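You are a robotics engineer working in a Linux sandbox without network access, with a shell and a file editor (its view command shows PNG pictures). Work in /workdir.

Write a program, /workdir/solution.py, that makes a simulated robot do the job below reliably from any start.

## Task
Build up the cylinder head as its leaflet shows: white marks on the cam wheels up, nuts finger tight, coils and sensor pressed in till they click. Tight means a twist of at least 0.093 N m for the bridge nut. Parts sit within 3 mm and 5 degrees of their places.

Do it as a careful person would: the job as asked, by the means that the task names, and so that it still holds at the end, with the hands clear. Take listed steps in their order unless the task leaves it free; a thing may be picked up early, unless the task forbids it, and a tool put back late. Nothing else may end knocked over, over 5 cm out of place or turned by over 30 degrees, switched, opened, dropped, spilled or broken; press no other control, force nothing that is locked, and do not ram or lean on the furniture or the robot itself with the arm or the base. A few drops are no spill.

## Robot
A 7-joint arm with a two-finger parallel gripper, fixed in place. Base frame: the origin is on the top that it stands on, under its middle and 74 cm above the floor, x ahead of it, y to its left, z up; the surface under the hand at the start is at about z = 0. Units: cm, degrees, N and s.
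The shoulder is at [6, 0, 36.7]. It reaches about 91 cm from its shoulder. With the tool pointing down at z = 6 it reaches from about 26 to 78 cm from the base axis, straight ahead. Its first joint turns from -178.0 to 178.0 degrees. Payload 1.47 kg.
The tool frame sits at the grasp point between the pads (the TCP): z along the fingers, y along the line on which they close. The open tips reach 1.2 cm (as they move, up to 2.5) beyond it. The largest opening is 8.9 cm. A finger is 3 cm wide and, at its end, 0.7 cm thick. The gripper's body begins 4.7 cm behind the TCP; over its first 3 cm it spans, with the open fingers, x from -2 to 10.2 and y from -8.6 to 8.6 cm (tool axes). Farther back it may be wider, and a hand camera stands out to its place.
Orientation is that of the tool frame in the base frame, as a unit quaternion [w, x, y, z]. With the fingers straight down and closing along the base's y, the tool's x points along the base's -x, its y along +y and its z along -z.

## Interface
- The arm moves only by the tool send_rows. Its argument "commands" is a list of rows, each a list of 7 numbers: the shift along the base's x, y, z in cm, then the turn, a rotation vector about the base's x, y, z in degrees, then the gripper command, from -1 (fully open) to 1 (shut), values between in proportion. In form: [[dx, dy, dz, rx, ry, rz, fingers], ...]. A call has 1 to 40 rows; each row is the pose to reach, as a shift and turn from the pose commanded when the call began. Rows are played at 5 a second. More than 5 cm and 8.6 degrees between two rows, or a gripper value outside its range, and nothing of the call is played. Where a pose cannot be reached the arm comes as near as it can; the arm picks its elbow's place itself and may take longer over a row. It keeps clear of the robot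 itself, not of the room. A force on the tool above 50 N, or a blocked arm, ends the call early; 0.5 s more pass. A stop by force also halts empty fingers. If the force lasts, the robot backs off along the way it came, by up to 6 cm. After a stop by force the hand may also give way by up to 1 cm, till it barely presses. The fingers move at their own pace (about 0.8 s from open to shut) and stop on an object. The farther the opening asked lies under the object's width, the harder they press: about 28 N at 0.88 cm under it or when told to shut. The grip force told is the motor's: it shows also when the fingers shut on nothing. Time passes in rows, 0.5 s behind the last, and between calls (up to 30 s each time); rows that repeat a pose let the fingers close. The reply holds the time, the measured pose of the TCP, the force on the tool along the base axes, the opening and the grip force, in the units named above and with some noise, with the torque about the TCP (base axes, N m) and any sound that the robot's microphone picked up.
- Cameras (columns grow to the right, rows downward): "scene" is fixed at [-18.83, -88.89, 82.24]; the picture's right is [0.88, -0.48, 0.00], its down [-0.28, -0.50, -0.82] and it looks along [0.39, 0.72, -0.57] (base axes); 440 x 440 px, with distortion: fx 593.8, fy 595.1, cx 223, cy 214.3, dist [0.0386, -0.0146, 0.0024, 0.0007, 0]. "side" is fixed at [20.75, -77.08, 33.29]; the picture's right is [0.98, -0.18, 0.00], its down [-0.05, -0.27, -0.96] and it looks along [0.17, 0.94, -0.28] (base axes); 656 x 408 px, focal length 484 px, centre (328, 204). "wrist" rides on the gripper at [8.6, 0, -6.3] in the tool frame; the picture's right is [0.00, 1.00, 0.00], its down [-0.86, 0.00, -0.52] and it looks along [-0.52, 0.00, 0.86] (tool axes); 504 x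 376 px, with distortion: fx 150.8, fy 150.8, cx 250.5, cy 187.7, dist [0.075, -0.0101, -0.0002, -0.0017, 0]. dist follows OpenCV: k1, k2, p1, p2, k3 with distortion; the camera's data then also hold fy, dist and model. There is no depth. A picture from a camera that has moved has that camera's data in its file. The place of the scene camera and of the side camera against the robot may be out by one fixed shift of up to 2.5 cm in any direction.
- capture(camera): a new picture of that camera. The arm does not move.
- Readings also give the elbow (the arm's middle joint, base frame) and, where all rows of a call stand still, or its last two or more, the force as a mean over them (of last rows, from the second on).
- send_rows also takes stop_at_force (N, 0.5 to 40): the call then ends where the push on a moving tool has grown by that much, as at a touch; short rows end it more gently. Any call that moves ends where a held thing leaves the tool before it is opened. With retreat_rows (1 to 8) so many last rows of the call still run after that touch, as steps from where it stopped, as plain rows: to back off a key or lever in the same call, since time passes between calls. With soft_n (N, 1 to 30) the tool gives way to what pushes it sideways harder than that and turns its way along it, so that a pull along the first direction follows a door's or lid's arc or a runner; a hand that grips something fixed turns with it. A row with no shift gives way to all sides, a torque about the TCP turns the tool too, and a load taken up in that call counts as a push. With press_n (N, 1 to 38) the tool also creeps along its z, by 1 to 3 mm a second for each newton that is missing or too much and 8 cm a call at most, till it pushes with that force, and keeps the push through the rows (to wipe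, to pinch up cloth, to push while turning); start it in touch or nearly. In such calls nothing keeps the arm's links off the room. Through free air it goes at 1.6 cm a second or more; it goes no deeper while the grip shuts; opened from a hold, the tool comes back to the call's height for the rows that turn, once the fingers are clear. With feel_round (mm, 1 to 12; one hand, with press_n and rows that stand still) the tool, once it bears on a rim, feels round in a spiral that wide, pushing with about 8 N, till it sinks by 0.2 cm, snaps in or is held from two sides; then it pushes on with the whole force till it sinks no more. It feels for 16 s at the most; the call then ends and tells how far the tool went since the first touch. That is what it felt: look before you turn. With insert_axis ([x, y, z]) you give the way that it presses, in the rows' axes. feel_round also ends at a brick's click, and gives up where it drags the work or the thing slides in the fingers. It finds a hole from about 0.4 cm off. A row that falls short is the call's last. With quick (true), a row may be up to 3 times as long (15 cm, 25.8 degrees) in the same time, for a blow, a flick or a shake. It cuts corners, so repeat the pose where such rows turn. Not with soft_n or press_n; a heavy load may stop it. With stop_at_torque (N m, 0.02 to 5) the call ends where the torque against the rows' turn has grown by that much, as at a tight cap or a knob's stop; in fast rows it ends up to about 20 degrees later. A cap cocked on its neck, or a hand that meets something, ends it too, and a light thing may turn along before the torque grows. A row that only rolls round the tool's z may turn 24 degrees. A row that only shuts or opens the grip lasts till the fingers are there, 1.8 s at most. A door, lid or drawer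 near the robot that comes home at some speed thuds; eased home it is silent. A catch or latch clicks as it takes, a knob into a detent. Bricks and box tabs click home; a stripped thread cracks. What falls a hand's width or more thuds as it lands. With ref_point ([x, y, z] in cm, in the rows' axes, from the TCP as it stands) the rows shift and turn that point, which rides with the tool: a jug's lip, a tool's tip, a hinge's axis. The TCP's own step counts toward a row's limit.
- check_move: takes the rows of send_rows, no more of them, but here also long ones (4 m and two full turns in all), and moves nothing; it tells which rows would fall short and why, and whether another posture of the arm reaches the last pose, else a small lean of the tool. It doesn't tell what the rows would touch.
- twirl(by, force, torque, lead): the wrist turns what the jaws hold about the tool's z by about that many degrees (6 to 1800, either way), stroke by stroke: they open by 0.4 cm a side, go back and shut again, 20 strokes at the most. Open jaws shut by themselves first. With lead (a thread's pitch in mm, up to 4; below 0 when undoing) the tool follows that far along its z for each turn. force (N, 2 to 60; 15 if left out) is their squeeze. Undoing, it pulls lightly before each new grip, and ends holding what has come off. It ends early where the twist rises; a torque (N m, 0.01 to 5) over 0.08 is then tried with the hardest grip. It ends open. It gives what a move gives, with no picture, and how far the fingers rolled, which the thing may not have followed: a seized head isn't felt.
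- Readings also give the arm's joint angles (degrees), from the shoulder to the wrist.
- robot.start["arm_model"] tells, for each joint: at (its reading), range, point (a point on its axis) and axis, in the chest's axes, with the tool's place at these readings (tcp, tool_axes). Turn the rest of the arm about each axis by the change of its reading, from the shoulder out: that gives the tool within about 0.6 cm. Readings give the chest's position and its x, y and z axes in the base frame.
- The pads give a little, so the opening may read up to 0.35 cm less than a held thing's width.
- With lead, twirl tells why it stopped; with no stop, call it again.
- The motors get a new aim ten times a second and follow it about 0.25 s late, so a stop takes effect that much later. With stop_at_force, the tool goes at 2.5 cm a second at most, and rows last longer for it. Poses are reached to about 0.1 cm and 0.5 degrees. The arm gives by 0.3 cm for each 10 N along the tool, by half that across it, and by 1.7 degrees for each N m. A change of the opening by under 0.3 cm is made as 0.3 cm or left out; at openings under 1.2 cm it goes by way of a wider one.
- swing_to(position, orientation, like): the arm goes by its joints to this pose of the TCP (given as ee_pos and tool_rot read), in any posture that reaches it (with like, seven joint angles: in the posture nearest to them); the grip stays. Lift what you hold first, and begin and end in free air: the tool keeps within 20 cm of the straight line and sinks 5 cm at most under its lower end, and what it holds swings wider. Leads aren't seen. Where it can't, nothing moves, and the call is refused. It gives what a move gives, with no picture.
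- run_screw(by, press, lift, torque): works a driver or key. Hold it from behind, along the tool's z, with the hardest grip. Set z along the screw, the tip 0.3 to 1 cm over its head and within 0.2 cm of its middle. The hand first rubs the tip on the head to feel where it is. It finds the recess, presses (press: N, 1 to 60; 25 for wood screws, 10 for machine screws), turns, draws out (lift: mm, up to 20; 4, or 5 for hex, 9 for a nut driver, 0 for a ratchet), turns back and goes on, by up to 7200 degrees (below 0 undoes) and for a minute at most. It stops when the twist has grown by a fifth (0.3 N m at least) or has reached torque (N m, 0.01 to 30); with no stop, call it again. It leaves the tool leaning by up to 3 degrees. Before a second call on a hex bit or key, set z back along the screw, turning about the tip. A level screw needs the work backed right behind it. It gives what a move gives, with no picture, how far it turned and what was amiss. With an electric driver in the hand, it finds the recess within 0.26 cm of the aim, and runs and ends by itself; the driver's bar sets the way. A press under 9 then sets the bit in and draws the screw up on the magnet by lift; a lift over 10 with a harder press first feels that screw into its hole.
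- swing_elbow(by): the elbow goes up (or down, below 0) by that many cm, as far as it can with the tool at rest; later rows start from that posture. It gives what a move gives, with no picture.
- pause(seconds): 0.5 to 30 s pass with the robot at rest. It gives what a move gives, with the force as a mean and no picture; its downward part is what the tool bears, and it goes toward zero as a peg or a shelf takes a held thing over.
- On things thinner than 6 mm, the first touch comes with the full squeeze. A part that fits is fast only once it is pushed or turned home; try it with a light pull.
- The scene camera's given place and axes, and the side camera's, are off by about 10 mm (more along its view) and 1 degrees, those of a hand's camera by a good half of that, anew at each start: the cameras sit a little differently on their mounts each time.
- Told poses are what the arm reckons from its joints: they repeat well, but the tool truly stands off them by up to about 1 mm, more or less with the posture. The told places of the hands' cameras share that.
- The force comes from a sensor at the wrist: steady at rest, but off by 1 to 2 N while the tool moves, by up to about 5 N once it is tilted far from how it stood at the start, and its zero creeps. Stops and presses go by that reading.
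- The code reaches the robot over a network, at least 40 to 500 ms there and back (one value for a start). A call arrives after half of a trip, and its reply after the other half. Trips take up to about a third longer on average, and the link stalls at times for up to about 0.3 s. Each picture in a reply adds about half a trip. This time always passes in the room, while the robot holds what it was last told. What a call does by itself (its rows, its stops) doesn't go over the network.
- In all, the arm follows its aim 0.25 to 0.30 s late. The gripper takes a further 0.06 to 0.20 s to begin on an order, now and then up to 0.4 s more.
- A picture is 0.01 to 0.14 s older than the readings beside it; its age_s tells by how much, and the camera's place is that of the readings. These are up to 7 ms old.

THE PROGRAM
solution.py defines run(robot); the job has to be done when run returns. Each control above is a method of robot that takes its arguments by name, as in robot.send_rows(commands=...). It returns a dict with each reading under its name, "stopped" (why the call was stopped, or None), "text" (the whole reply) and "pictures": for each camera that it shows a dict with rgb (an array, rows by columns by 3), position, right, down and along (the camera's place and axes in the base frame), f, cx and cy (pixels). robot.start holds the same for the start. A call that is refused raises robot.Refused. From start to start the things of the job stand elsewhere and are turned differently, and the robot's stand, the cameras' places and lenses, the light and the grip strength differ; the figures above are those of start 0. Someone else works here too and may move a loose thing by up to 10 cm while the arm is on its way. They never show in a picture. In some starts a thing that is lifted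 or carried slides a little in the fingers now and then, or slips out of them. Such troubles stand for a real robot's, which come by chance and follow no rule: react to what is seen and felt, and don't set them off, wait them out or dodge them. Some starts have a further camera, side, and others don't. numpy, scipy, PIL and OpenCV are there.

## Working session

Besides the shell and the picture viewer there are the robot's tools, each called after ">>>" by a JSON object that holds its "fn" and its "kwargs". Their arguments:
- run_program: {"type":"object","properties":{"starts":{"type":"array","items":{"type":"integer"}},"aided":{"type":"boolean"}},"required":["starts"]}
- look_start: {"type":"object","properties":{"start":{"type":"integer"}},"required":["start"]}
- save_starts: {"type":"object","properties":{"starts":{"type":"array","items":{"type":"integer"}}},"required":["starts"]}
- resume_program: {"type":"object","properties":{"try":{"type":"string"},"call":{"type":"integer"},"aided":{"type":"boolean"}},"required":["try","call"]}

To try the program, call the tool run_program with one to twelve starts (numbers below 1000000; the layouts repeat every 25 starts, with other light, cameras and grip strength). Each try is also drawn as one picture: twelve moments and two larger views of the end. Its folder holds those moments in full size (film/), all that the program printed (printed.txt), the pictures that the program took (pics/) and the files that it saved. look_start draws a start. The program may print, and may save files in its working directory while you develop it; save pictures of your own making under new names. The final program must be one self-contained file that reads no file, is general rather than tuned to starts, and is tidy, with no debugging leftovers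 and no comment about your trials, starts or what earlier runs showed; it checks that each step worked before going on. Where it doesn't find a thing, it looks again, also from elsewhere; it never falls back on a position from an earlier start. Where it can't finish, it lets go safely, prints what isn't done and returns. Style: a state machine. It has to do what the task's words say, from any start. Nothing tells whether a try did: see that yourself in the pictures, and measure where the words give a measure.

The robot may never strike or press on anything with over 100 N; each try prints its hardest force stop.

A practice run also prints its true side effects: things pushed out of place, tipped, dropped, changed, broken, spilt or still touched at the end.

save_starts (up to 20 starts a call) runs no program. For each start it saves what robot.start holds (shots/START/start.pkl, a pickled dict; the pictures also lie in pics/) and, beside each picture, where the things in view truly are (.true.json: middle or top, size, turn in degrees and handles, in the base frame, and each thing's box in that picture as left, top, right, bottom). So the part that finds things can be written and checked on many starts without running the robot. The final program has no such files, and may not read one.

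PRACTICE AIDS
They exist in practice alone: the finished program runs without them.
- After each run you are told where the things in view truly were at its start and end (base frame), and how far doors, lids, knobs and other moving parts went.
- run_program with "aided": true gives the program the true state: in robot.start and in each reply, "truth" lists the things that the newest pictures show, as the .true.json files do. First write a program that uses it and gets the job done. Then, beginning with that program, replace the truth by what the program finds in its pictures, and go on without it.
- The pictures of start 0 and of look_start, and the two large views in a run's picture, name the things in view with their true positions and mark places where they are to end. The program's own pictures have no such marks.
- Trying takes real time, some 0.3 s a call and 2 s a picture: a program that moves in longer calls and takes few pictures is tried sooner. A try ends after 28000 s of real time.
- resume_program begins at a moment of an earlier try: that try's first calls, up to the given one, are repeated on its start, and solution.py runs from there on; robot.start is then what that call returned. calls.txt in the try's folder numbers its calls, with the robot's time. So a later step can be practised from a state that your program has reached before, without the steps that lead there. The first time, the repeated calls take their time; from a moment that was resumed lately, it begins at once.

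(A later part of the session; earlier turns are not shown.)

```bash
cd /workdir; cat src/30_things.py src/57_examine.py
```

```text
# ---------------------------------------------------------------------------------------------------------
# The things on the bench
# ---------------------------------------------------------------------------------------------------------

Colour = Enum("Colour", "BENCH PINE GREY DULL DARK WHITE RED BLUE GREEN ORANGE")


@dataclass
class Mark:
    """Points, in a thing's frame, that show a colour in every picture or, if not `present`, never do.

    `share` is the part of them that can be seen at a time.
    """
    colour: Colour
    points: np.ndarray
    present: bool = True
    share: float = 1.0


@dataclass(eq=False)
class Rest:
    """A way to stand or lie, how far height, roll and pitch may differ from it, and how high a holder encloses it."""
    pose: np.ndarray
    slack: tuple = (0.0, 0.0, 0.0)
    enclosed: float = 0.0


@dataclass(eq=False)
class Kind:
    """What a thing is like. `outlines` are the edges that show in pictures, `grain` the size of its marks.

    The first of its `rests` is the way that it is put down on the bench; `upsets` are further ways that it may
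    lie in after a fall. `flanks` are edges that only show then, and `detail` holds those that tell the ways apart.
    """
    name: str
    solids: list
    outlines: list
    marks: list
    grain: float
    rests: tuple = (Rest(np.eye(4)),)
    upsets: tuple = ()
    flanks: tuple = ()
    detail: "Kind" = None

    @cached_property
    def balls(self):
        return balls_of(self.solids)

    @cached_property
    def middle(self):
        ends = np.array([solid.pose[:3, 3] + side * solid.extent for solid in self.solids for side in BOTH])
        return (ends.min(0) + ends.max(0)) / 2

    @cached_property
    def size(self):
        """How far it reaches from its middle."""
        return np.max(length(self.balls[:, :3] - self.middle) + self.balls[:, 3])

    @cached_property
    def is_round(self):
        return all(solid.round and length(solid.pose[:2, 3]) < 1e-6 for solid in self.solids)


@dataclass(eq=False)
class Thing:
    kind: Kind
    pose: np.ndarray
    rest: Rest = None
    score: float = 0.0
    examined: bool = False

    @property
    def solids(self):
        return placed(self.kind.solids, self.pose)

    @property
    def middle(self):
        return apply(self.pose, self.kind.middle)


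BOTH = np.array([-1.0, 1.0])


def frame_points(x, y, z, step):
    """Points on a level rectangle round the z axis."""
    return np.r_[lattice(spread(-x, x, step), BOTH * y, z), lattice(BOTH * x, spread(-y, y, step)[1:-1], z)]


def lying(height, pitch=0.0):
    """The pose of a round part whose z axis lies along the bench, its origin at that height."""
    return shift(0, 0, height) @ turn(Y, 90.0 - pitch)


def flipped(height):
    """The pose of a part of that height that is turned upside down."""
    return shift(0, 0, height) @ turn(X, 180.0)


# The head's frame: origin on the bench under the deck's middle, x toward the sensor's boss, y toward "EX".
BORES = lattice([-6.1, -2.3, 2.3, 6.1], BOTH * 4.2, 7.0)
WELLS = lattice(BOTH * 4.2, 0, 7.0)
STUDS = lattice(BOTH * 9.6, BOTH * 6.63, 12.5)
BOSS = np.array([12.9, 0.0, 8.2])


def head_kind():
    deck = box((-10.55, 10.55), (-7.85, 7.85), (0, 7))
    walls = [box(BOTH + end * 9.57, ys, (7, 9.6)) for end in BOTH for ys in ((-7.75, -5.43), (-3, 3), (5.43, 7.75))]
    saddles = [box(BOTH + end * 9.57, (-7, 7), (7, 8.4)) for end in BOTH]
    studs = [cylinder(0.37, (9.6, z), x, y) for x, y, z in STUDS]
    boss = cylinder(1.6, (4.5, BOSS[2]), BOSS[0])
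    flanks = [box((-11, 11), (-7.85, 7.85), (0, 6.6)), box((-7.5, 7.5), (-9.6, 9.6), (1.5, 5.5))]
    holes = ([circle(1.43, z, x, y) for x, y, z in BORES] + [circle(1.05, z, x, y) for x, y, z in WELLS]
             + [circle(radius, 7, 0, y) for y in BOTH * 6.45 for radius in (1.07, 0.6)]
             + [circle(radius, BOSS[2], BOSS[0]) for radius in (1.6, 0.93)])
    marks = [Mark(Colour.GREY, np.r_[lattice(0, 0, 4), frame_points(9.3, 6.5, 4, 5)]),
             Mark(Colour.GREY, np.r_[frame_points(12.5, 10.5, 7, 6), frame_points(6, 4, 12, 6)], False),
             Mark(Colour.GREY, np.r_[frame_points(9.6, 7, 6.5, 4), lattice(BOTH * 9.6, [-6.6, 0, 6.6], 9)]),
             Mark(Colour.GREY, lattice([12.3, 13.5], BOTH * 0.6, 7.5))]
    return Kind("cylinder head", [deck, *walls, *saddles, *studs, boss, *flanks], walls + studs + holes, marks, 1.5)


def leaflet_kind():
    """Its frame: origin at the middle of its foot, x toward the reader."""
    lean = turn(Y, -30.0)
    sheet = box((-0.3, 0), (-21, 21), (0, 30.3)).at(lean)
    marks = [Mark(Colour.WHITE, apply(lean, lattice(0, [0, -18, -9, 9, 18], [2, 14, 27]))),
             Mark(Colour.BENCH, np.r_[lattice(2.5, spread(-20, 20, 5)), lattice([-2, -6], BOTH * 24)]),
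             Mark(Colour.WHITE, apply(lean, lattice(0, spread(-19.5, 19.5, 5), 1.2)))]
    prop = [box((-20, -6), (-21, 21), (0, 9)), box((-20, -11), (-21, 21), (9, 18))]
    return Kind("leaflet", [sheet, *prop], [sheet], marks, 2.0)


def slab_kind(name, x, y, z):
    slab = box((-x, x), (-y, y), (0, z))
    marks = [Mark(Colour.PINE, np.r_[lattice(0, 0, z / 2), frame_points(x - 0.9, y - 0.9, z - 0.3, 4)]),
             Mark(Colour.PINE, lattice(spread(-x, x, 4), BOTH * (y + 1.5), z), False),
             Mark(Colour.PINE, lattice(BOTH * (x + 1.5), spread(-y, y, 3), z), False)]
    return Kind(name, [slab], [slab], marks, 1.2)


def rack_kind():
    spine = box((-9.5, 9.5), (-2.05, 2.05), (0, 0.8))
    bars = [box(BOTH * 0.8 + end * 9.57, ys, (0, z)) for end in BOTH
            for ys, z in (((-7, 7), 2.7), ((-7, -5.9), 4), ((-3.3, 3.3), 4), ((5.9, 7), 4))]
    outlines = [spine] + [box(BOTH * 0.8 + end * 9.57, (-7, 7), (0, 4)) for end in BOTH]
    marks = [Mark(Colour.PINE, lattice([0, -6, -3, 3, 6], [0, -1.2, 1.2], 0.6)),
             Mark(Colour.PINE, lattice(BOTH * 9.57, [-6.4, -2.2, 0, 2.2, 6.4], 3.2)),
             Mark(Colour.PINE, np.r_[lattice(spread(-6, 6, 3), BOTH * 3.5, 0.8), frame_points(12, 9, 3, 6)], False)]
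    return Kind("camshaft rack", [spine, *bars], outlines, marks, 1.0)


def tappet_kind():
    body = cylinder(1.4, (0, 2.6))
    marks = [Mark(Colour.GREY, np.r_[lattice(0, 0, 2.6), ring(0.95, 2.6, 6)]), Mark(Colour.GREY, ring(2.1, 2.6), False)]
    rests, upsets = [Rest(shift()), Rest(shift(z=1.0), enclosed=1.5)], [Rest(lying(1.4)), Rest(flipped(2.6))]
    rims = [circle(1.4, 2.5), circle(1.15, 2.6), circle(1.36, 0.05), circle(1.17, 0)]
    return Kind("tappet", [body], rims, marks, 0.5, rests, upsets, [cylinder(1.4, (0.1, 2.5))])


def camshaft_kind(name, colour):
    """Its frame: x along the shaft from the wheel to the tail, z toward the white mark."""
    lobes = [-4.0, -0.25, 4.4, 8.25]
    faces = (-12.05, -11.05)
    wheel, bolt, white_mark = rod(3.1, faces), rod(0.85, (-12.7, -12)), box((-12.17, -10.93), BOTH * 0.34, (1.9, 3.33))
    holes = [rod(0.42, (x, x), 0, -1.93).at(turn(X, angle)) for x in faces for angle in np.arange(0.0, 360, 72)]
    detail = Kind("cam wheel", [rod(2.95, faces), white_mark, bolt], [white_mark, *holes],
                  [Mark(Colour.GREY, lattice([-12.15, -10.95], 0, [2.3, 2.7, 3.1]), share=0.6)], 0.4)
    shaft = ([rod(1.6, BOTH * 0.15 + x) for x in (-8.9, -6.1)] + [rod(1.5, BOTH * 0.65 + x) for x in lobes]
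             + [rod(1.18, (-8.9, -6.1)), rod(1.18, (10.55, 12.7)), rod(1.02, (-11.1, 10.6))])
    noses = [rod(0.85, BOTH * 0.65 + x, 1.35 * side) for x, side in zip(lobes, (1, 1, -1, -1))]
    marks = [Mark(colour, apply(shift(-11.55) @ turn(Y, 90.0), np.roll(ring(2.3, 0, 10), -2, 0))),
             Mark(Colour.GREY, lattice(spread(-8, 12, 2))),
             Mark(Colour.GREY, np.r_[lattice([-2.1, 2.1, 6.3, 11], BOTH * 2.2), lattice(14.2, [-1, 0, 1])], False)]
    rests = [Rest(shift(z=2.3) @ turn(Y, 4.5), (0.3, 10, 2)), Rest(shift(z=4.0), (0.3, 10, 2)),
             Rest(shift(z=4.2) @ turn(Y, -5.0), (1.5, 10, 7))]
    upsets = [Rest(rests[0].pose @ turn(X, roll), (0.4, 15, 3)) for roll in np.arange(30.0, 360, 30)]
    return Kind(name, [wheel, *shaft, *noses], [wheel, white_mark, *shaft, *noses], marks, 0.8, rests, upsets, detail=detail)


def bridge_kind():
    parts = [box((-5.55, 5.55), (-0.98, 0.98), (0, 2.15))] + [cylinder(1.03, (0, 2.15), end * 6.63) for end in BOTH]
    holes = [circle(0.43, 2.15, end * 6.63) for end in BOTH]
    marks = [Mark(Colour.GREY, lattice([0, -1.8, 1.8, -3.6, 3.6, -5.4, 5.4], 0, 1.8)),
             Mark(Colour.GREY, lattice(spread(-6, 6, 3), BOTH * 2.2, 2.1), False),
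             Mark(Colour.GREY, lattice(BOTH * 7.1, BOTH * 0.4, 1.9)),
             Mark(Colour.GREY, lattice(BOTH * 8.8, [-1, 0, 1], 2.1), False)]
    chord = box(BOTH * 0.3, (0, 0), (1.18, 1.18))
    arches = [chord.at(shift(x, y) @ turn(Y, angle)) for x, y, angle in zip(*product(BOTH * 4.2, BOTH * 0.98, spread(-68, 68, 28)))]
    upsets = [Rest(shift(z=0.98) @ turn(X, 90.0)), Rest(flipped(2.15))]
    return Kind("bridge", parts, parts + holes, marks, 0.8, upsets=upsets, detail=Kind("arches", parts, arches, [], 0.6))


def nut_kind():
    parts = [cylinder(0.83, (0, 0.25)), cylinder(0.69, (0.25, 1.35))]
    marks = [Mark(Colour.DARK, np.r_[lattice(0, 0, 0.65), ring(0.35, 0.65, 4)]), Mark(Colour.DARK, ring(1.6, 0.9), False),
             Mark(Colour.GREY, ring(1.8, 0.9), False)]
    upsets = [Rest(lying(0.82, -7.0), (0.05, 0, 4)), Rest(flipped(1.35))]
    return Kind("nut", parts, [*parts, circle(0.4, 1.35), circle(0.4, 0)], marks, 0.4, upsets=upsets)


def coil_kind():
    """Its frame, like the sensor's: origin at the tip, z along the body."""
    parts = [cylinder(1.0, (0, 2.6)), cylinder(1.0, (2.6, 9.75)), cylinder(1.43, (9.75, 12.45)), cylinder(0.8, (12.45, 13.6)),
             cylinder(1.5, (10.1, 10.78))]
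    marks = [Mark(Colour.DULL, lattice(0, 0, [11.7, 0.7, 1.3, 1.9]), share=0.8),
             Mark(Colour.ORANGE, ring(1.45, 10.45, 12), share=0.25),
             Mark(Colour.GREY, lattice(0, 0, [*spread(3.5, 9, 1.2), 11.7, 12.9]), share=0.55),
             Mark(Colour.GREY, lattice(0, BOTH * 2.1, [1, 4, 7]), False)]
    rests = [Rest(lying(0.95, 3.3), (0.5, 0, 6)), Rest(shift()), Rest(shift(z=1.0), (0.6, 1, 1), 3.6)]
    return Kind("coil", parts, parts, marks, 0.7, rests)


def sensor_kind():
    parts = [cylinder(0.8, (0, 2.4)), cylinder(1.3, (2.4, 4.3)), cylinder(0.8, (4.3, 5.5)), cylinder(0.85, (1.53, 1.88))]
    marks = [Mark(Colour.GREEN, np.r_[lattice(0, 0, [3.4, 4.8]), ring(0.7, 3.4, 4)]), Mark(Colour.GREY, lattice(0, 0, [0.4, 0.8])),
             Mark(Colour.GREEN, np.r_[lattice(0, 0, [0.3, 6.6]), lattice(0, BOTH * 2.1, 3.4)], False)]
    rests = [Rest(lying(1.3), (0.2, 0, 8)), Rest(lying(2.6), (0.5, 0, 12)), Rest(shift()), Rest(shift(z=1.2), (0.3, 1, 1), 3.6)]
    return Kind("sensor", parts, parts, marks, 0.5, rests)


HEAD, LEAFLET, RACK = head_kind(), leaflet_kind(), rack_kind()
TRAY, BOARD = slab_kind("tappet tray", 12.0, 5.8, 1.5), slab_kind("coil board", 10.5, 3.4, 3.6)
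INLET_CAM, EXHAUST_CAM = camshaft_kind("inlet camshaft", Colour.BLUE), camshaft_kind("exhaust camshaft", Colour.RED)
CAMS = INLET_CAM, EXHAUST_CAM
TAPPET, BRIDGE, NUT, COIL, SENSOR = tappet_kind(), bridge_kind(), nut_kind(), coil_kind(), sensor_kind()

# How many there are of each loose thing, in the order of looking for them, and the score from which a find counts.
STOCK = {TRAY: (1, 0.5), BOARD: (1, 0.5), RACK: (1, 0.45), INLET_CAM: (1, 0.45), EXHAUST_CAM: (1, 0.45), SENSOR: (1, 0.47),
         COIL: (2, 0.5), BRIDGE: (2, 0.62), TAPPET: (8, 0.52), NUT: (4, 0.66)}


@dataclass(eq=False)
class Seat:
    """A part's place in the head's frame.

    The part can first touch the head `entry` above that pose, and is let go when it is at most `release` above it.
    """
    kind: Kind
    pose: np.ndarray
    entry: float
    release: float = 0.0

    @property
    def clicks(self):
        return self.kind in (COIL, SENSOR)


SEATS = ([Seat(TAPPET, shift(x, y, 5.4), 1.6, 0.6) for x, y, _ in BORES]
         + [Seat(INLET_CAM, shift(-2.07, -4.2, 9.6), 1.8), Seat(EXHAUST_CAM, shift(-2.07, 4.2, 9.6), 1.8)]
         + [Seat(BRIDGE, shift(x, 0, 9.6) @ turn(Z, 90.0), 2.9) for x in BOTH * 9.6]
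         + [Seat(NUT, shift(x, y, 11.7), 0.8, 0.8) for x, y, _ in STUDS[[0, 3, 1, 2]]]
         + [Seat(COIL, shift(x, y, 2.7), 4.3, 0.3) for x, y, _ in WELLS] + [Seat(SENSOR, shift(BOSS[0], 0, 5.8), 2.4, 0.5)])


# ---------------------------------------------------------------------------------------------------------
# Close looks: which way up a part lies, and how a fitted one sits
# ---------------------------------------------------------------------------------------------------------

SHIM_UNEVENNESS = 0.06


def ways_to_lie(thing, solids):
    """Guesses at how a part lies where it was seen: each way up, turned each way, on the bench or on what is there."""
    kind, bearing = thing.kind, heading(level_frame(thing)[:3, 0])
    ground = 20 - min(solid.entry(thing.middle * [1, 1, 0] + 20 * Z, -Z[None])[0] for solid in solids + [BENCH])
    leaning = ball_room(thing.pose, kind.balls, solids) < 0.5
    for height, rest in itertools.product(np.unique([0.0, round(ground, 1)]), [*kind.rests, *kind.upsets]):
        standing = kind.is_round and abs(rest.pose[2, 2]) > 0.9
        slack = np.add(rest.slack, np.array([0.5, 12 * (standing or not kind.is_round), 12]) * (leaning or height > 0))
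        for yaw in np.arange(0.0, 360, 360 if standing else 30 if kind.size < 3.5 else 180):
            pose = turn(Z, bearing + yaw) @ moved(rest.pose, height * Z)
            yield Thing(kind, moved(pose, (thing.middle - apply(pose, kind.middle)) * [1, 1, 0]), replace(rest, slack=slack))


def in_each_view(thing, views, blockers):
    """For each view that shows the thing: the view, the pose that suits it alone best, and the share of edges found."""
    for view in views:
        seen = Thing(thing.kind, thing.pose)
        edges = fit_edges(seen, [view], [0.08, 0.08, 0.08, 0, 0, 0], None, blockers)
        if edges is not None:
            yield view, seen.pose, edges


def likeness(thing, views, blockers):
    """How well the views bear out the details of a thing at its pose, from 0 to 1."""
    detail = Thing(thing.kind.detail or thing.kind, thing.pose)
    edges = np.mean([edges for _, _, edges in in_each_view(detail, views, blockers)] or [0.0])
    for mark in detail.kind.marks if thing.kind.detail else ():
        shown = share_showing(mark.colour, apply(thing.pose, mark.points), views, blockers, 60) or 0.0
        edges = (edges + min(shown / mark.share, 1)) / 2
    return edges


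def unevenness(tappet, face, views, blockers):
    """How unevenly one of a tappet's ends is shaded: its flat shim hardly, its hollow much."""
    disc, found = np.r_[ring(0.9, 0, 16), ring(0.6, 0, 10), ring(0.3, 0, 5)], []
    for view, pose, _ in in_each_view(tappet, views, blockers):
        end = pose @ face
        shown = disc[view.sees(apply(end, disc), blockers)]
        if angle_between(view.eye - end[:3, 3], end[:3, 2]) < 68 and len(shown) > 0.7 * len(disc):
            shades = sample(cv2.blur(view.rgb, (3, 3)), view.pixels(view.local(apply(end, shown)))).mean(-1)
            slope = shown + Z
            found.append(np.std(shades - slope @ np.linalg.lstsq(slope, shades, rcond=None)[0]) / (shades.mean() + 10))
    return np.median(found) if found else SHIM_UNEVENNESS


def as_it_lies(thing, views, solids):
    """The way of lying that the views bear out best, as a thing whose score is its likeness."""
    blockers, tried = STAND + solids, []
    for guess in ways_to_lie(thing, solids):
        tried.append((fit_resting(guess, views, blockers) or 0.0, guess))
    tried = sorted(tried, key=lambda pair: -pair[0])[:12]
    for _, guess in tried:
        guess.score = likeness(guess, views, blockers)
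    best = max(tried, key=lambda pair: pair[0] + 2 * pair[1].score)[1]
    if best.kind is TAPPET:
        top, foot = (unevenness(best, face, views, blockers) for face in (shift(z=2.6), flipped(0.0)))
        log("  ends", top, foot)
        best.pose = best.pose @ flipped(2.6) if top > foot else best.pose
    best.rest = replace(best.rest, slack=np.minimum(best.rest.slack, (0.15, 0 if best.kind.is_round else 5, 2)))
    return best


def mark_angle(cam, view, blockers):
    """The angle about a fitted camshaft's axis by which its white mark is off the top; None if the view does not tell."""
    frame, best, angle = cam.pose @ shift(-11.55), 0.45, None
    for guess in (0.0, -12.0, 12.0):
        wheel = Thing(cam.kind.detail, cam.pose @ turn(X, guess))
        edges = fit_edges(wheel, [view], [0.25, 0.12, 0.08, 8, 0, 0], frame, blockers) or 0.0
        if edges > best:
            best, angle = edges + 0.03, float(turn_between(frame, wheel.pose) @ frame[:3, 0])
    log("  mark", cam.kind.name[:2], angle, best, log_tilt(cam))
    return angle
```

```bash
cd /workdir; cat src/62_grips.py src/64_plans.py
```

```text
# ---------------------------------------------------------------------------------------------------------
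# Ways to hold the parts
# ---------------------------------------------------------------------------------------------------------

PAD_HALF_WIDTH, PAD_LENGTH = 1.55, 3.4
SPINS = turn(Z, np.arange(0.0, 360.0, 15.0))
ENDS = turn(Z, [0.0, 180.0])


@dataclass(eq=False)
class Grip:
    """The tool's pose in a part's frame, the part's width there, and whether it can be fitted while held so."""
    tool: np.ndarray
    width: float
    cost: float = 0.0
    fits: bool = True


@dataclass
class Section:
    """A piece of a part that the pads can take: `span` along the z axis of each of the `frames`.

    A slant of 0 points the tool down that axis, one of 90 across it, and the pads end `reach` beyond it. Along
    the axis they are placed by their lowest corner (`floors`) or by their middle (`middles`). The part's
    `weight` acts at the height `balance`.
    """
    width: float
    span: tuple
    slants: tuple
    reaches: tuple
    floors: tuple = ()
    middles: tuple = ()
    frames: tuple = (np.eye(4),)
    weight: float = 0.0
    balance: float = 0.0

    def hold(self, tool, heights):
        """How firmly the pads lie on the axis at these heights, from 0 at their border to 1."""
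        x, _, z = apply(inverse(tool), lattice(0, 0, heights)).T
        tip = tip_reach(self.width)
        return ramp(np.minimum.reduce([PAD_HALF_WIDTH - np.abs(x), tip - z, z - tip + PAD_LENGTH]), 0.0, 0.7) + 1e-9

    def grips(self):
        heights, anywhere = spread(*self.span, 0.05), spread(-6, 6, 0.05)
        for slant, reach in itertools.product(self.slants, self.reaches):
            level = turn(Y, -float(slant)) @ POINTING_DOWN
            corners = apply(level, lattice(BOTH * PAD_HALF_WIDTH, 0, tip_reach(self.width)))
            level = moved(level, [reach - corners[:, 0].max(), 0, -corners[:, 2].min()])
            middle = np.average(anywhere, weights=self.hold(level, anywhere))
            for height in [*self.floors, *np.subtract(self.middles, middle)]:
                tool = moved(level, height * Z)
                hold = self.hold(tool, heights)
                held = 0.05 * hold.sum()
                strain = self.weight * abs(np.average(heights, weights=hold) - self.balance) / held
                if held > 0.2 and strain < 14:
                    cost = 0.5 / held + 0.06 * strain + 0.05 * abs(reach - PAD_HALF_WIDTH)
                    yield from (Grip(frame @ tool @ end, self.width, cost) for frame in self.frames for end in ENDS)


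def shaft_frames(spins, y=0.0, z=0.0):
    """Frames whose z axis runs along a part's x axis, and whose x axis points down at a spin of 0."""
    return shift(0, y, z) @ turn(X, np.asarray(spins, float)) @ turn(Y, 90.0)


SLANTS = np.arange(0, 181, 15)
LOBES = Section(3.7, (-4.65, 0.4), (75, 90, 105), (1.4,), (), (-2.1,), shaft_frames([0, -15, 15], 0.35), 6.7, -1.7)
WHEEL_RIM = Section(6.3, (-12.05, -11.05), SLANTS[4:9], (0.6, 1.2), (), (-12.2,), shaft_frames([0]))
CAM_SECTIONS = [LOBES, replace(LOBES, slants=(60, 120), reaches=(1.45,)), replace(LOBES, slants=(45, 52, 128, 135), reaches=(1.9,)),
                replace(LOBES, frames=shaft_frames([165, 180, 195], 0.35)),
                replace(LOBES, width=3.0, frames=shaft_frames([70, 90, 110, 250, 270, 290])),
                Section(2.04, (0.4, 3.75), (90,), (1.0,), (), (2.07,), shaft_frames(np.arange(0, 360, 15)), 6.7, -1.7)]
BRIDGE_FACES = shaft_frames([0, 90, 180, 270], z=1.07)
SECTIONS = {
    TAPPET: [Section(2.8, (0, 2.6), SLANTS[:7], (1.15, 1.55, 2.1), (0.3, 1.25), frames=(shift(), flipped(2.6)))],
    INLET_CAM: CAM_SECTIONS,
    EXHAUST_CAM: CAM_SECTIONS,
    BRIDGE: [Section(2.0, (-7.3, 7.3), SLANTS[2:7], (0.75,), (), np.arange(-6.4, 6.5, 1.6), BRIDGE_FACES, 1.4),
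             Section(2.0, (-3.0, 3.0), (75, 90), (0.35,), (), (0.0,), BRIDGE_FACES @ shift(-0.72), 1.4)],
    NUT: [Section(1.4, (0.25, 1.3), SLANTS[:7], (0.55, 1.0, 1.55, 2.1), (0.42,)),
          Section(1.4, (0.25, 1.3), (97,), (0.52,), (0.4,)),
          Section(1.6, (0.9, 1.35), SLANTS[:7], (0.6, 1.55, 2.1), (0.2,), frames=(flipped(1.35),))],
    COIL: [Section(3.0, (9.75, 12.45), SLANTS[:10], (0.9, 1.25, 1.55, 2.1), (8.8, 9.5, 10.3), weight=1.9, balance=7.5),
           Section(2.0, (0, 9.75), SLANTS[2:11], (0.8,), (), np.arange(1.4, 8, 1.6), weight=1.9, balance=7.5)],
    SENSOR: [Section(2.6, (2.4, 4.3), SLANTS[:10], (0.5, 1.05, 1.55, 2.1), (1.5, 2.0, 2.5)),
             Section(1.6, (0, 1.5), SLANTS[4:9], (0.9,), (), (-0.6, -0.1)),
             Section(1.6, (4.3, 5.5), SLANTS[4:9], (0.9,), (), (6.1, 6.4)),
             Section(5.5, (-0.7, 0.7), (0,), (0.8, 1.55, 2.3), (-0.9, -0.4), frames=(shift(z=2.75) @ turn(X, 90.0),))],
}


def symmetries(kind):
    return SPINS if kind.is_round else ENDS if kind is BRIDGE else ENDS[:1]


def can_fit(kind, tool):
    """Whether a part held so can be fitted: nuts and bridges have to be held from above and near their middle."""
    slant, middle = angle_between(tool[:3, 2], -Z), apply(inverse(tool), kind.middle)
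    return kind not in (NUT, BRIDGE) or slant < 35 and abs(middle[0]) < 2.5


@lru_cache(maxsize=None)
def grips_of(kind):
    """The grips in which nothing but the pads touches the part."""
    found = []
    for section in SECTIONS[kind]:
        grips, balls = list(section.grips()), np.concatenate(finger_balls(round(section.width + 0.4, 1)))
        room = ball_room(np.array([grip.tool for grip in grips]), balls, kind.solids)
        found += [replace(grip, fits=can_fit(kind, grip.tool)) for grip, gap in zip(grips, room) if gap > 0.05]
    return found


# ---------------------------------------------------------------------------------------------------------
# Ways for the hand to a part's place and away from it
# ---------------------------------------------------------------------------------------------------------

WIDE, NARROW, NUT_OPENING = 1.8, 0.8, 2.3
HOVER_HEIGHT = 17.5
CARRY_HEIGHTS = np.array([10.0, 13.0, 15.7, HOVER_HEIGHT])
STEEPEST_LEAN = 78.0


@dataclass
class Lane:
    """Straight lines from a place up to where the arm can swing, and the arm's posture up there."""
    stops: list
    joints: np.ndarray


@dataclass
class Visit:
    """A pose of the empty hand, the arm's posture there, and the lane that leads to it."""
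    tool: np.ndarray
    joints: np.ndarray
    lane: Lane


@dataclass
class Way:
    """Where the part and the tool are at a place, how far the fingers open there, and the lanes of the empty
    and the loaded hand."""
    part: np.ndarray
    tool: np.ndarray
    opening: float
    empty: Lane
    loaded: Lane
    cost: float


def load_of(kind, grip):
    """The balls of a held part in the tool frame."""
    return np.c_[apply(inverse(grip.tool), kind.balls[:, :3]), kind.balls[:, 3]]


def lean_cost(tools):
    lean = angle_between(tools[..., :3, 2], -Z) / 45
    return 0.5 * lean + 0.4 * lean ** 2


class Place:
    """A pose at which a part is picked up or put down. It has to rise by `lift` before it can move sideways.

    Where it is `screwed` on, the hand needs room to turn, and would rather hold it on the tool's own axis.
    """

    def __init__(self, kind, pose, obstacles, lift=0.7, screwed=False):
        self.kind, self.pose, self.obstacles, self.lift, self.screwed = kind, pose, obstacles, lift, screwed
        self.own, self.ways, self.supply = placed(kind.solids, pose), {}, {}

    def choices(self, grip):
        """Those of the part's like poses at which the tool points downward and its tips are above the bench."""
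        parts = self.pose @ symmetries(self.kind)
        tools = parts @ grip.tool
        corners = apply(tools, lattice(BOTH * PAD_HALF_WIDTH, BOTH * (grip.width / 2 + 1.1), tip_reach(grip.width)))
        return parts[(angle_between(tools[:, :3, 2], -Z) < STEEPEST_LEAN) & (corners[..., 2].min(1) > TIP_MARGIN)]

    def holding_cost(self, grip):
        return self.screwed * (4 * length(grip.tool[:2, 3]) + angle_between(grip.tool[:3, 2], -Z) / 8)

    def least_cost(self, grip):
        return lean_cost(self.choices(grip) @ grip.tool).min(initial=np.inf) + self.holding_cost(grip)

    def way(self, grip):
        """The best way to the place with that grip, or None."""
        if grip not in self.ways:
            self.supply[grip] = self.find_ways(grip)
            self.reject(grip)
        return self.ways[grip]

    def reject(self, grip):
        """Goes on to the next best way with that grip."""
        self.ways[grip] = next(self.supply[grip], None)

    def find_ways(self, grip):
        parts = self.choices(grip)
        if not len(parts):
            return
        tools, load = parts @ grip.tool, load_of(self.kind, grip)
        wide, narrow, shut = (hand_room(tools, grip.width + extra, self.obstacles) for extra in (WIDE, NARROW, 0.0))
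        wide = np.minimum(wide, hand_room(tools, grip.width + WIDE, [BENCH]) + 0.3)
        free = np.flatnonzero((np.minimum(narrow, shut) > 0) & (hand_room(tools, grip.width + NARROW, [BENCH]) > 0))
        if not len(free):
            return
        joints, costs = best_postures(tools[free], self.obstacles + [BENCH], load)
        costs += lean_cost(tools[free]) + 0.5 * np.maximum(1 - np.minimum(narrow, shut)[free], 0) + 0.3 * (wide[free] < 0.3)
        for k in np.argsort(costs)[:min(np.isfinite(costs).sum(), 5)]:
            tool, opening = tools[free[k]], grip.width + (WIDE if wide[free[k]] > 0.3 else NARROW)
            if self.screwed and np.ptp(turning_room(tool, joints[k], self.pose[:3, 3], NUT_OPENING, self.obstacles)) < 70:
                continue
            empty = self.lane(tool, joints[k], opening, NO_LOAD)
            loaded = empty and self.lane(tool, joints[k], grip.width, load)
            if loaded:
                yield Way(parts[free[k]], tool, opening, empty, loaded, costs[k] + self.holding_cost(grip))

    def visits(self, tools, gap, room, most, costs=0.0):
        """Visits to up to so many of the tool poses, the easiest first; `room` is what the hand has to spare at each."""
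        costs = costs + lean_cost(tools) + 0.5 * np.maximum(1 - room, 0)
        free = np.argsort(np.where(room > 0, costs, np.inf))[:min(np.sum(room > 0), 150)]
        if len(free):
            joints, posture_costs = best_postures(tools[free], self.obstacles + [BENCH])
            for k in np.argsort(costs[free] + posture_costs)[:min(np.isfinite(posture_costs).sum(), most)]:
                lane = self.lane(tools[free[k]], joints[k], gap, NO_LOAD)
                if lane:
                    yield Visit(tools[free[k]], joints[k], lane)

    def lane(self, tool, joints, gap, load):
        """A free lane from the tool's pose upward, or None.

        The empty hand would rather back along its fingers. A part is lifted no higher than it has to be.
        """
        back, start = -tool[:3, 2], moved(tool, self.lift * Z * bool(len(load)))
        outward = unit((tool[:3, 3] - SHOULDER) * [1, 1, 0])
        exits = [8 * back, 3 * Z, 9 * unit(back * [1, 1, 0]), 4 * back + 6 * outward]
        balls = np.concatenate([*finger_balls(round(gap, 1)), load])
        for way_out in ([exits[1], exits[0], *exits[2:]] if len(load) else exits):
            stops = [tool, start, moved(start, way_out)]
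            lowest = np.min(apply(stops[-1], balls[:, :3])[:, 2] - balls[:, 3])
            tops = moved(stops[-1], np.outer(np.maximum(CARRY_HEIGHTS - lowest, 0.5), Z))
            roomy = tops[ball_room(tops, balls, self.obstacles + STAND) > 3.0] if len(load) else []
            stops.append([*roomy, tops[-1]][0])
            tools = along(stops, 1.2)
            if (hand_room(tools, gap, self.obstacles + [BENCH]).min() > -0.03
                    and (len(load) or hand_room(tools, gap, self.own).min() > -TIP_MARGIN)
                    and ball_room(along(stops[1:], 1.2), load, self.obstacles + STAND).min() > -0.2):
                track = follow(joints, along(stops, 3.0))
                if track is not None and arm_room(track, self.obstacles + [BENCH], load).min() > 0:
                    return Lane([stop for stop, before in zip(stops[1:], stops) if not np.allclose(stop, before)], track[-1])
        return None


def best_grip(start, end, grips, limit=np.inf):
    """The grip that serves both places best, and its cost; None and infinity if none stays under the limit."""
    bounds = np.array([grip.cost + start.least_cost(grip) for grip in grips])
    bounds += [end.least_cost(grip) if np.isfinite(bound) else 0.0 for grip, bound in zip(grips, bounds)]
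    best, best_cost = None, np.inf
    for k in np.argsort(bounds):
        if bounds[k] + 0.8 >= min(best_cost, limit):
            break
        grip = grips[k]
        if start.way(grip) and end.way(grip):
            cost = grip.cost + start.way(grip).cost + end.way(grip).cost
            if cost < min(best_cost, limit):
                best, best_cost = grip, cost
    return best, best_cost


# ---------------------------------------------------------------------------------------------------------
# Deciding how a part gets to its seat
# ---------------------------------------------------------------------------------------------------------

EASY_COST, STAGING_COST = 3.0, 1.5


@dataclass
class Stage:
    """A way to put a part down: it is let go at `pose`, `height` above the bench, and settles in `rest`."""
    rest: Rest
    pose: np.ndarray
    height: float


@dataclass
class Transfer:
    """Picks a part up at one place and takes it to another: its seat or, to be gripped anew, a spot on the bench."""
    thing: Thing
    grip: Grip
    start: Place
    end: Place
    cost: float
    stage: Stage = None


@dataclass
class Touch:
    """Sets the shut finger tips on a part and, for a drag, draws them along by `offset`."""
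    thing: Thing
    tool: np.ndarray
    lane: Lane
    offset: np.ndarray
    way_out: Lane


def source_place(scene, thing, *ignored):
    lift = max(thing.rest.enclosed - thing.pose[2, 3], 0.0) + (2.2 if thing.kind in CAMS else 0.8)
    return Place(thing.kind, thing.pose, scene.obstacles(thing, *ignored), lift)


def seat_place(scene, seat, thing):
    return Place(seat.kind, moved(scene.head.pose @ seat.pose, seat.release * Z), scene.obstacles(thing),
                 seat.entry - seat.release + 1.0, seat.kind is NUT)


@lru_cache(maxsize=None)
def stages_of(kind):
    """The ways to put a part down, the ones that leave it most nearly upright first.

    Where the fingers would touch the bench first, it is let go just above it, or on an edge from which it tips
    onto its face.
    """
    stages, tips = [], {BRIDGE: (35.0, -35.0), NUT: (35.0,)}.get(kind, ())
    for rest in sorted([kind.rests[0], *kind.upsets], key=lambda rest: -round(rest.pose[2, 2], 2)):
        for height, roll in itertools.product((0.0, 0.5, 1.0), (0.0, *tips)):
            pose = turn(X, roll) @ rest.pose
            foot = kind.solids[0].at(pose)
            stages.append(Stage(rest, moved(pose, (height + (foot.extent[2] - foot.pose[2, 3]) * bool(roll)) * Z), height))
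    return stages


def free_spots(scene, thing, count):
    """Spots of the bench in easy reach with room for the thing and the hand, the best first."""
    spots, near = scene.area.spots(2.5), (thing.middle + scene.head.middle) / 2 * [1, 1, 0]
    radius = length(spots - SHOULDER * X)
    spots, radius = spots[(radius > 27) & (radius < 64)], radius[(radius > 27) & (radius < 64)]
    solids = scene.obstacles(thing) + STAND
    low = np.minimum(clearance(spots[:, None] + Z, 0.0, solids, 20), scene.area.depth(spots) - 3)
    high = clearance(spots[:, None] + 10 * Z, 0.0, solids, 20)
    scores = 0.5 * np.minimum(low - thing.kind.size, 6) + 0.2 * high - length(spots - near) / 25 - np.abs(radius - 44) / 10
    return spots[low > 3.5][apart(spots[low > 3.5], scores[low > 3.5], 9.0, count)]


def staging_frames(scene, thing, stage, spot):
    """Frames on the bench, turned every way, that put the stage at the spot with room round the part."""
    kind = thing.kind
    yaws = np.arange(0.0, 360, 360 if kind.is_round and abs(stage.pose[2, 2]) > 0.99 else 45)
    frames = moved(turn(Z, heading(spot - SHOULDER) + yaws) @ shift(*-apply(stage.pose, kind.middle)[:2]), spot)
    room = ball_room(frames @ stage.pose, kind.balls, scene.obstacles(thing) + STAND)
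    return frames[(room > 1.0) & (scene.area.depth(apply(frames @ stage.pose, kind.balls[:, :3])).min(-1) > 3)]


def usable(kind, pose, grips):
    """The grips with which the hand keeps above the bench at that pose of the part."""
    place = Place(kind, pose, [])
    return [grip for grip in grips if len(place.choices(grip))]


def onward_cost(scene, thing, pose, seat, limit):
    """What it costs to take a part on from a pose: to its seat, or else to a stage that leaves it more upright."""
    kind, obstacles = thing.kind, scene.obstacles(thing)
    start, grips = Place(kind, pose, obstacles), usable(kind, pose, grips_of(kind))
    cost = best_grip(start, seat, [grip for grip in grips if grip.fits], limit)[1]
    for stage in stages_of(kind):
        if np.isinf(cost) and stage.rest.pose[2, 2] > pose[2, 2] + 0.1:
            suited = usable(kind, stage.pose, grips)
            for frame in staging_frames(scene, thing, stage, apply(pose, kind.middle) * [1, 1, 0])[::2] if suited else ():
                cost = min(cost, best_grip(start, Place(kind, frame @ stage.pose, obstacles), suited, min(cost, limit))[1])
            cost += STAGING_COST
    return cost


def staged_transfer(scene, thing, start, grips, seat):
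    """The best transfer, with one of the grips, to a place from which the part can be taken on to its seat (if any)."""
    kind, obstacles, spots = thing.kind, scene.obstacles(thing), free_spots(scene, thing, 4)
    grips = usable(kind, start.pose, grips) if start else grips
    for stage in stages_of(kind):
        suited = usable(kind, stage.pose, grips)
        for spot in spots if suited else ():
            best, limit = None, np.inf
            for frame in staging_frames(scene, thing, stage, spot):
                place = Place(kind, frame @ stage.pose, obstacles)
                grip, cost = best_grip(start or place, place, suited, limit)
                if grip and seat:
                    cost = max(cost, onward_cost(scene, thing, frame @ stage.rest.pose, seat, limit))
                if cost < limit:
                    best, limit = Transfer(thing, grip, start, place, cost + STAGING_COST + 2 * stage.height, stage), cost
                if cost < EASY_COST:
                    break
            if best:
                return best
    return None


def tool_turns():
    """The tool pointing down, turned every way, upright and leaning."""
    lean, toward, roll = product([20.0, 35.0, 50.0], np.arange(0.0, 360.0, 30.0), [0.0, 90.0, 180.0, 270.0])
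    return np.r_[SPINS, turn(Z, toward) @ turn(Y, lean) @ turn(Z, roll)] @ POINTING_DOWN


def fingertip_poses(points):
    """Tool poses whose shut tips are just over one of the points."""
    turns = tool_turns()
    corners = apply(turns, lattice(BOTH * PAD_HALF_WIDTH, BOTH * 0.7, tip_reach(0.0)))
    lowest = corners[..., 2:] < corners[..., 2:].min(1, keepdims=True) + 0.01
    return moved(turns, points[:, None] + 0.4 * Z - (corners * lowest).sum(1) / lowest.sum(1)).reshape(-1, 4, 4)


def touches(scene, thing, points, offsets):
    """Ways to touch the thing at one of the points and to move on by one of the offsets, the best first."""
    place, tools = Place(thing.kind, thing.pose, scene.obstacles(thing)), fingertip_poses(points)
    costs = np.repeat(length(points - thing.middle), len(tools) // len(points)) / 6
    room = np.minimum(hand_room(moved(tools, -0.6 * Z), 0.0, place.obstacles + [BENCH]), hand_room(tools, 0.0, place.own) + 1.0)
    for visit in place.visits(tools, 0.0, room, 30, costs):
        for offset in offsets:
            line = along([visit.tool, moved(visit.tool, offset)], 1.0)
            track = follow(visit.joints, line[::2]) if hand_room(line, 0.0, place.obstacles).min() > 0 else None
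            if track is not None and arm_room(track, place.obstacles + [BENCH]).min() > 0:
                way_out = Place(thing.kind, moved(thing.pose, offset), place.obstacles).lane(line[-1], track[-1], 0.0, NO_LOAD)
                if way_out:
                    yield Touch(thing, visit.tool, visit.lane, offset, way_out)


def wheel_visits(scene, cam, opening):
    """Visits that put the open fingers round a fitted camshaft's wheel, best with the camera on its outer side."""
    place = Place(cam.kind, cam.pose, scene.obstacles(cam))
    tools = cam.pose @ np.array([grip.tool for grip in WHEEL_RIM.grips()])
    room = np.minimum(*(hand_room(tools, gap, place.obstacles) for gap in (opening, WHEEL_RIM.width)))
    return place.visits(tools, opening, room, 10, 1.0 * (tools[:, :3, 0] @ cam.pose[:3, 0] > 0))


def drag(scene, thing):
    """A way to draw the thing along the bench to where it has more room round it, or None."""
    solids, centres = scene.obstacles(thing) + STAND, apply(thing.pose, thing.kind.balls[:, :3])
    offsets = np.r_[ring(4.0, 0, 16), ring(7.0, 0, 16)]
    poses = moved(thing.pose, np.r_[[0 * X], offsets])
    middles = apply(poses, thing.kind.middle)
    radius = length((middles - SHOULDER)[:, :2])
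    freedom = (sum(clearance(middles[:, None] + height * Z, 0.0, solids, 9.0) for height in (1, 8))
               - np.maximum(26 - radius, 0) - 2 * np.maximum(radius - 66, 0))
    swept = ball_room(moved(thing.pose, offsets * spread(0, 1, 0.125)[:, None, None]), thing.kind.balls, solids)
    allowed = (swept.min(0) > np.minimum(swept[0], 0.3) - 0.15) & (scene.area.depth(middles[1:]) > thing.kind.size + 2)
    gains = np.where(allowed, freedom[1:] - freedom[0], 0.0)
    tops = centres + thing.kind.balls[:, 3:] * Z
    points = tops[apart(tops, tops[:, 2] - 0.01 * length(tops - thing.middle), 1.8, 9)]
    return next(touches(scene, thing, points, offsets[np.argsort(-gains)[:min(np.sum(gains > 1), 6)]]), None)


def plan_for(scene, seat, regripping):
    """The next step toward filling the seat: a Transfer, a Touch, or None.

    Once `regripping` has begun, any way straight to the seat is taken, however awkward.
    """
    grips, end = grips_of(seat.kind), seat_place(scene, seat, None)
    fitting = [grip for grip in grips if grip.fits]
    parts = sorted(scene.parts(seat.kind), key=lambda thing: abs(length(thing.middle - SHOULDER * X) - 42))
    starts, best = {thing: source_place(scene, thing) for thing in parts}, None
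    for thing, start in starts.items():
        grip, cost = best_grip(start, end, fitting, best.cost if best else np.inf)
        best = Transfer(thing, grip, start, end, cost) if grip else best
        if cost < EASY_COST:
            return best
    for thing, start in starts.items():
        if not best or best.cost > EASY_COST + STAGING_COST and not regripping:
            detour = staged_transfer(scene, thing, start, grips, end)
            best = detour if detour and (not best or detour.cost < best.cost) else best
        if best:
            return best
    for thing in parts:
        for other in scene.loose:
            if (not best and other is not thing and other.kind in SECTIONS
                    and ball_room(thing.pose, thing.kind.balls, other.solids) < 5
                    and any(map(source_place(scene, thing, other).way, grips))):
                best = staged_transfer(scene, other, source_place(scene, other), grips_of(other.kind), None)
    return best or next(filter(None, (drag(scene, thing) for thing in parts)), None)
```

```bash
cd /workdir; grep -n "exhaust" runs/032_start60/log.txt | head; awk '/plan 9 exhaust/{f=1} f{print; n++} n>45{exit}' runs/032_start60/log.txt | cut -c1-220
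```

```text
216:  plan 9 exhaust camshaft [81.7 28.3 4.01]  3.22 w 3.70 lean 34 33
229:! insert: the exhaust camshaft did not go in
256:! Not done: not fitted: exhaust camshaft, bridge, bridge, nut, nut, nut, nut, coil, coil, sensor
  plan 9 exhaust camshaft [81.7 28.3 4.01]  3.22 w 3.70 lean 34 33
PICK #781 t1303 cpu57 m231
  confirm 0.70 0.85 [81.6 28.3 3.92] [-0.15 -0.03 -0.09] T[0.31 0.11 0.08]t1
  confirm 0.65 0.88 [81.6 28.2 3.99] [0.02 -0.05 0.07] T[0.29 0.16 0.01]t1
  shut 3.73 3.70 [0.04 0.04 0.10] [1.20 1.90 1.70]
  hand ref 800 0.55 0.57 [0.03 0.01 -0.07] -0.29 3.73 T[0.33 0.20 0.02]t1
CARRY #803 t1341 cpu57 m231
  hand now 805 0.24 0.48 [-0.24 0.25 0.32] -0.61 3.12 T[0.57 -0.13 -0.32]t15
INSERT #808 t1348 cpu57 m231
  hand now 810 0.24 0.39 [-0.28 0.18 0.37] -3.45 3.08 T[0.49 -0.09 -0.30]t19
  hand now 814 0.25 0.36 [-0.29 0.03 0.39] -3.15 3.08 T[0.51 -0.12 -0.36]t19
  head 0.52 [-0.11 -0.08 -0.10] T[0.04 -0.12 0.05]t0
  lowered True 1.23 [-2.00 4.10 -3.80] 2.73
! insert: the exhaust camshaft did not go in
RECOVER #821 t1367 cpu57 m231
CHOOSE #827 t1376 cpu57 m231
SEARCH #827 t1376 cpu57 m231
  scene 5 tap:0.85 coi:0.81 cam:0.72 inl:1.00 exh:1.00(-1) sen:0.76 coi:0.63 bri:0.79 tap:1.00 nut:0.76
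CHOOSE #845 t1407 cpu58 m231
SEARCH #845 t1407 cpu58 m231
  scene 13 tap:0.85 coi:0.81 cam:0.72 inl:1.00 exh:1.00(-1) sen:0.76 coi:0.63 bri:0.79 tap:1.00 nut:0.76
CHOOSE #872 t1450 cpu59 m231
SEARCH #872 t1450 cpu59 m231
  scene 27 tap:0.85 coi:0.81 cam:0.72 inl:1.00 exh:1.00(-1) sen:0.76 coi:0.63 bri:0.79 tap:1.00 nut:0.76
CHOOSE #918 t1515 cpu62 m231
SEARCH #918 t1515 cpu62 m231
  scene 41 tap:0.85 coi:0.81 cam:0.72 inl:1.00 exh:1.00(-1) sen:0.76 coi:0.63 bri:0.79 tap:1.00 nut:0.76
CHOOSE #965 t1589 cpu65 m231
SEARCH #965 t1589 cpu65 m231
  scene 55 tap:0.85 coi:0.81 cam:0.72 inl:1.00 exh:1.00(-1) sen:0.76 coi:0.63 bri:0.79 tap:1.00 nut:0.76
CHOOSE #1010 t1655 cpu69 m267
SEARCH #1010 t1655 cpu69 m267
  scene 69 tap:0.85 coi:0.81 cam:0.72 inl:1.00 exh:1.00(-1) sen:0.76 coi:0.63 bri:0.79 tap:1.00 nut:0.76
CHOOSE #1055 t1724 cpu74 m306
SEARCH #1055 t1724 cpu74 m306
  scene 83 tap:0.85 coi:0.81 cam:0.72 inl:1.00 exh:1.00(-1) sen:0.76 coi:0.63 bri:0.79 tap:1.00 nut:0.76
CHOOSE #1099 t1795 cpu81 m347
SEARCH #1099 t1795 cpu81 m347
  scene 97 tap:0.85 coi:0.81 cam:0.72 inl:1.00 exh:1.00(-1) sen:0.76 coi:0.63 bri:0.79 tap:1.00 nut:0.76
FINISH #1145 t1871 cpu87 m389
! Not done: not fitted: exhaust camshaft, bridge, bridge, nut, nut, nut, nut, coil, coil, sensor
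```

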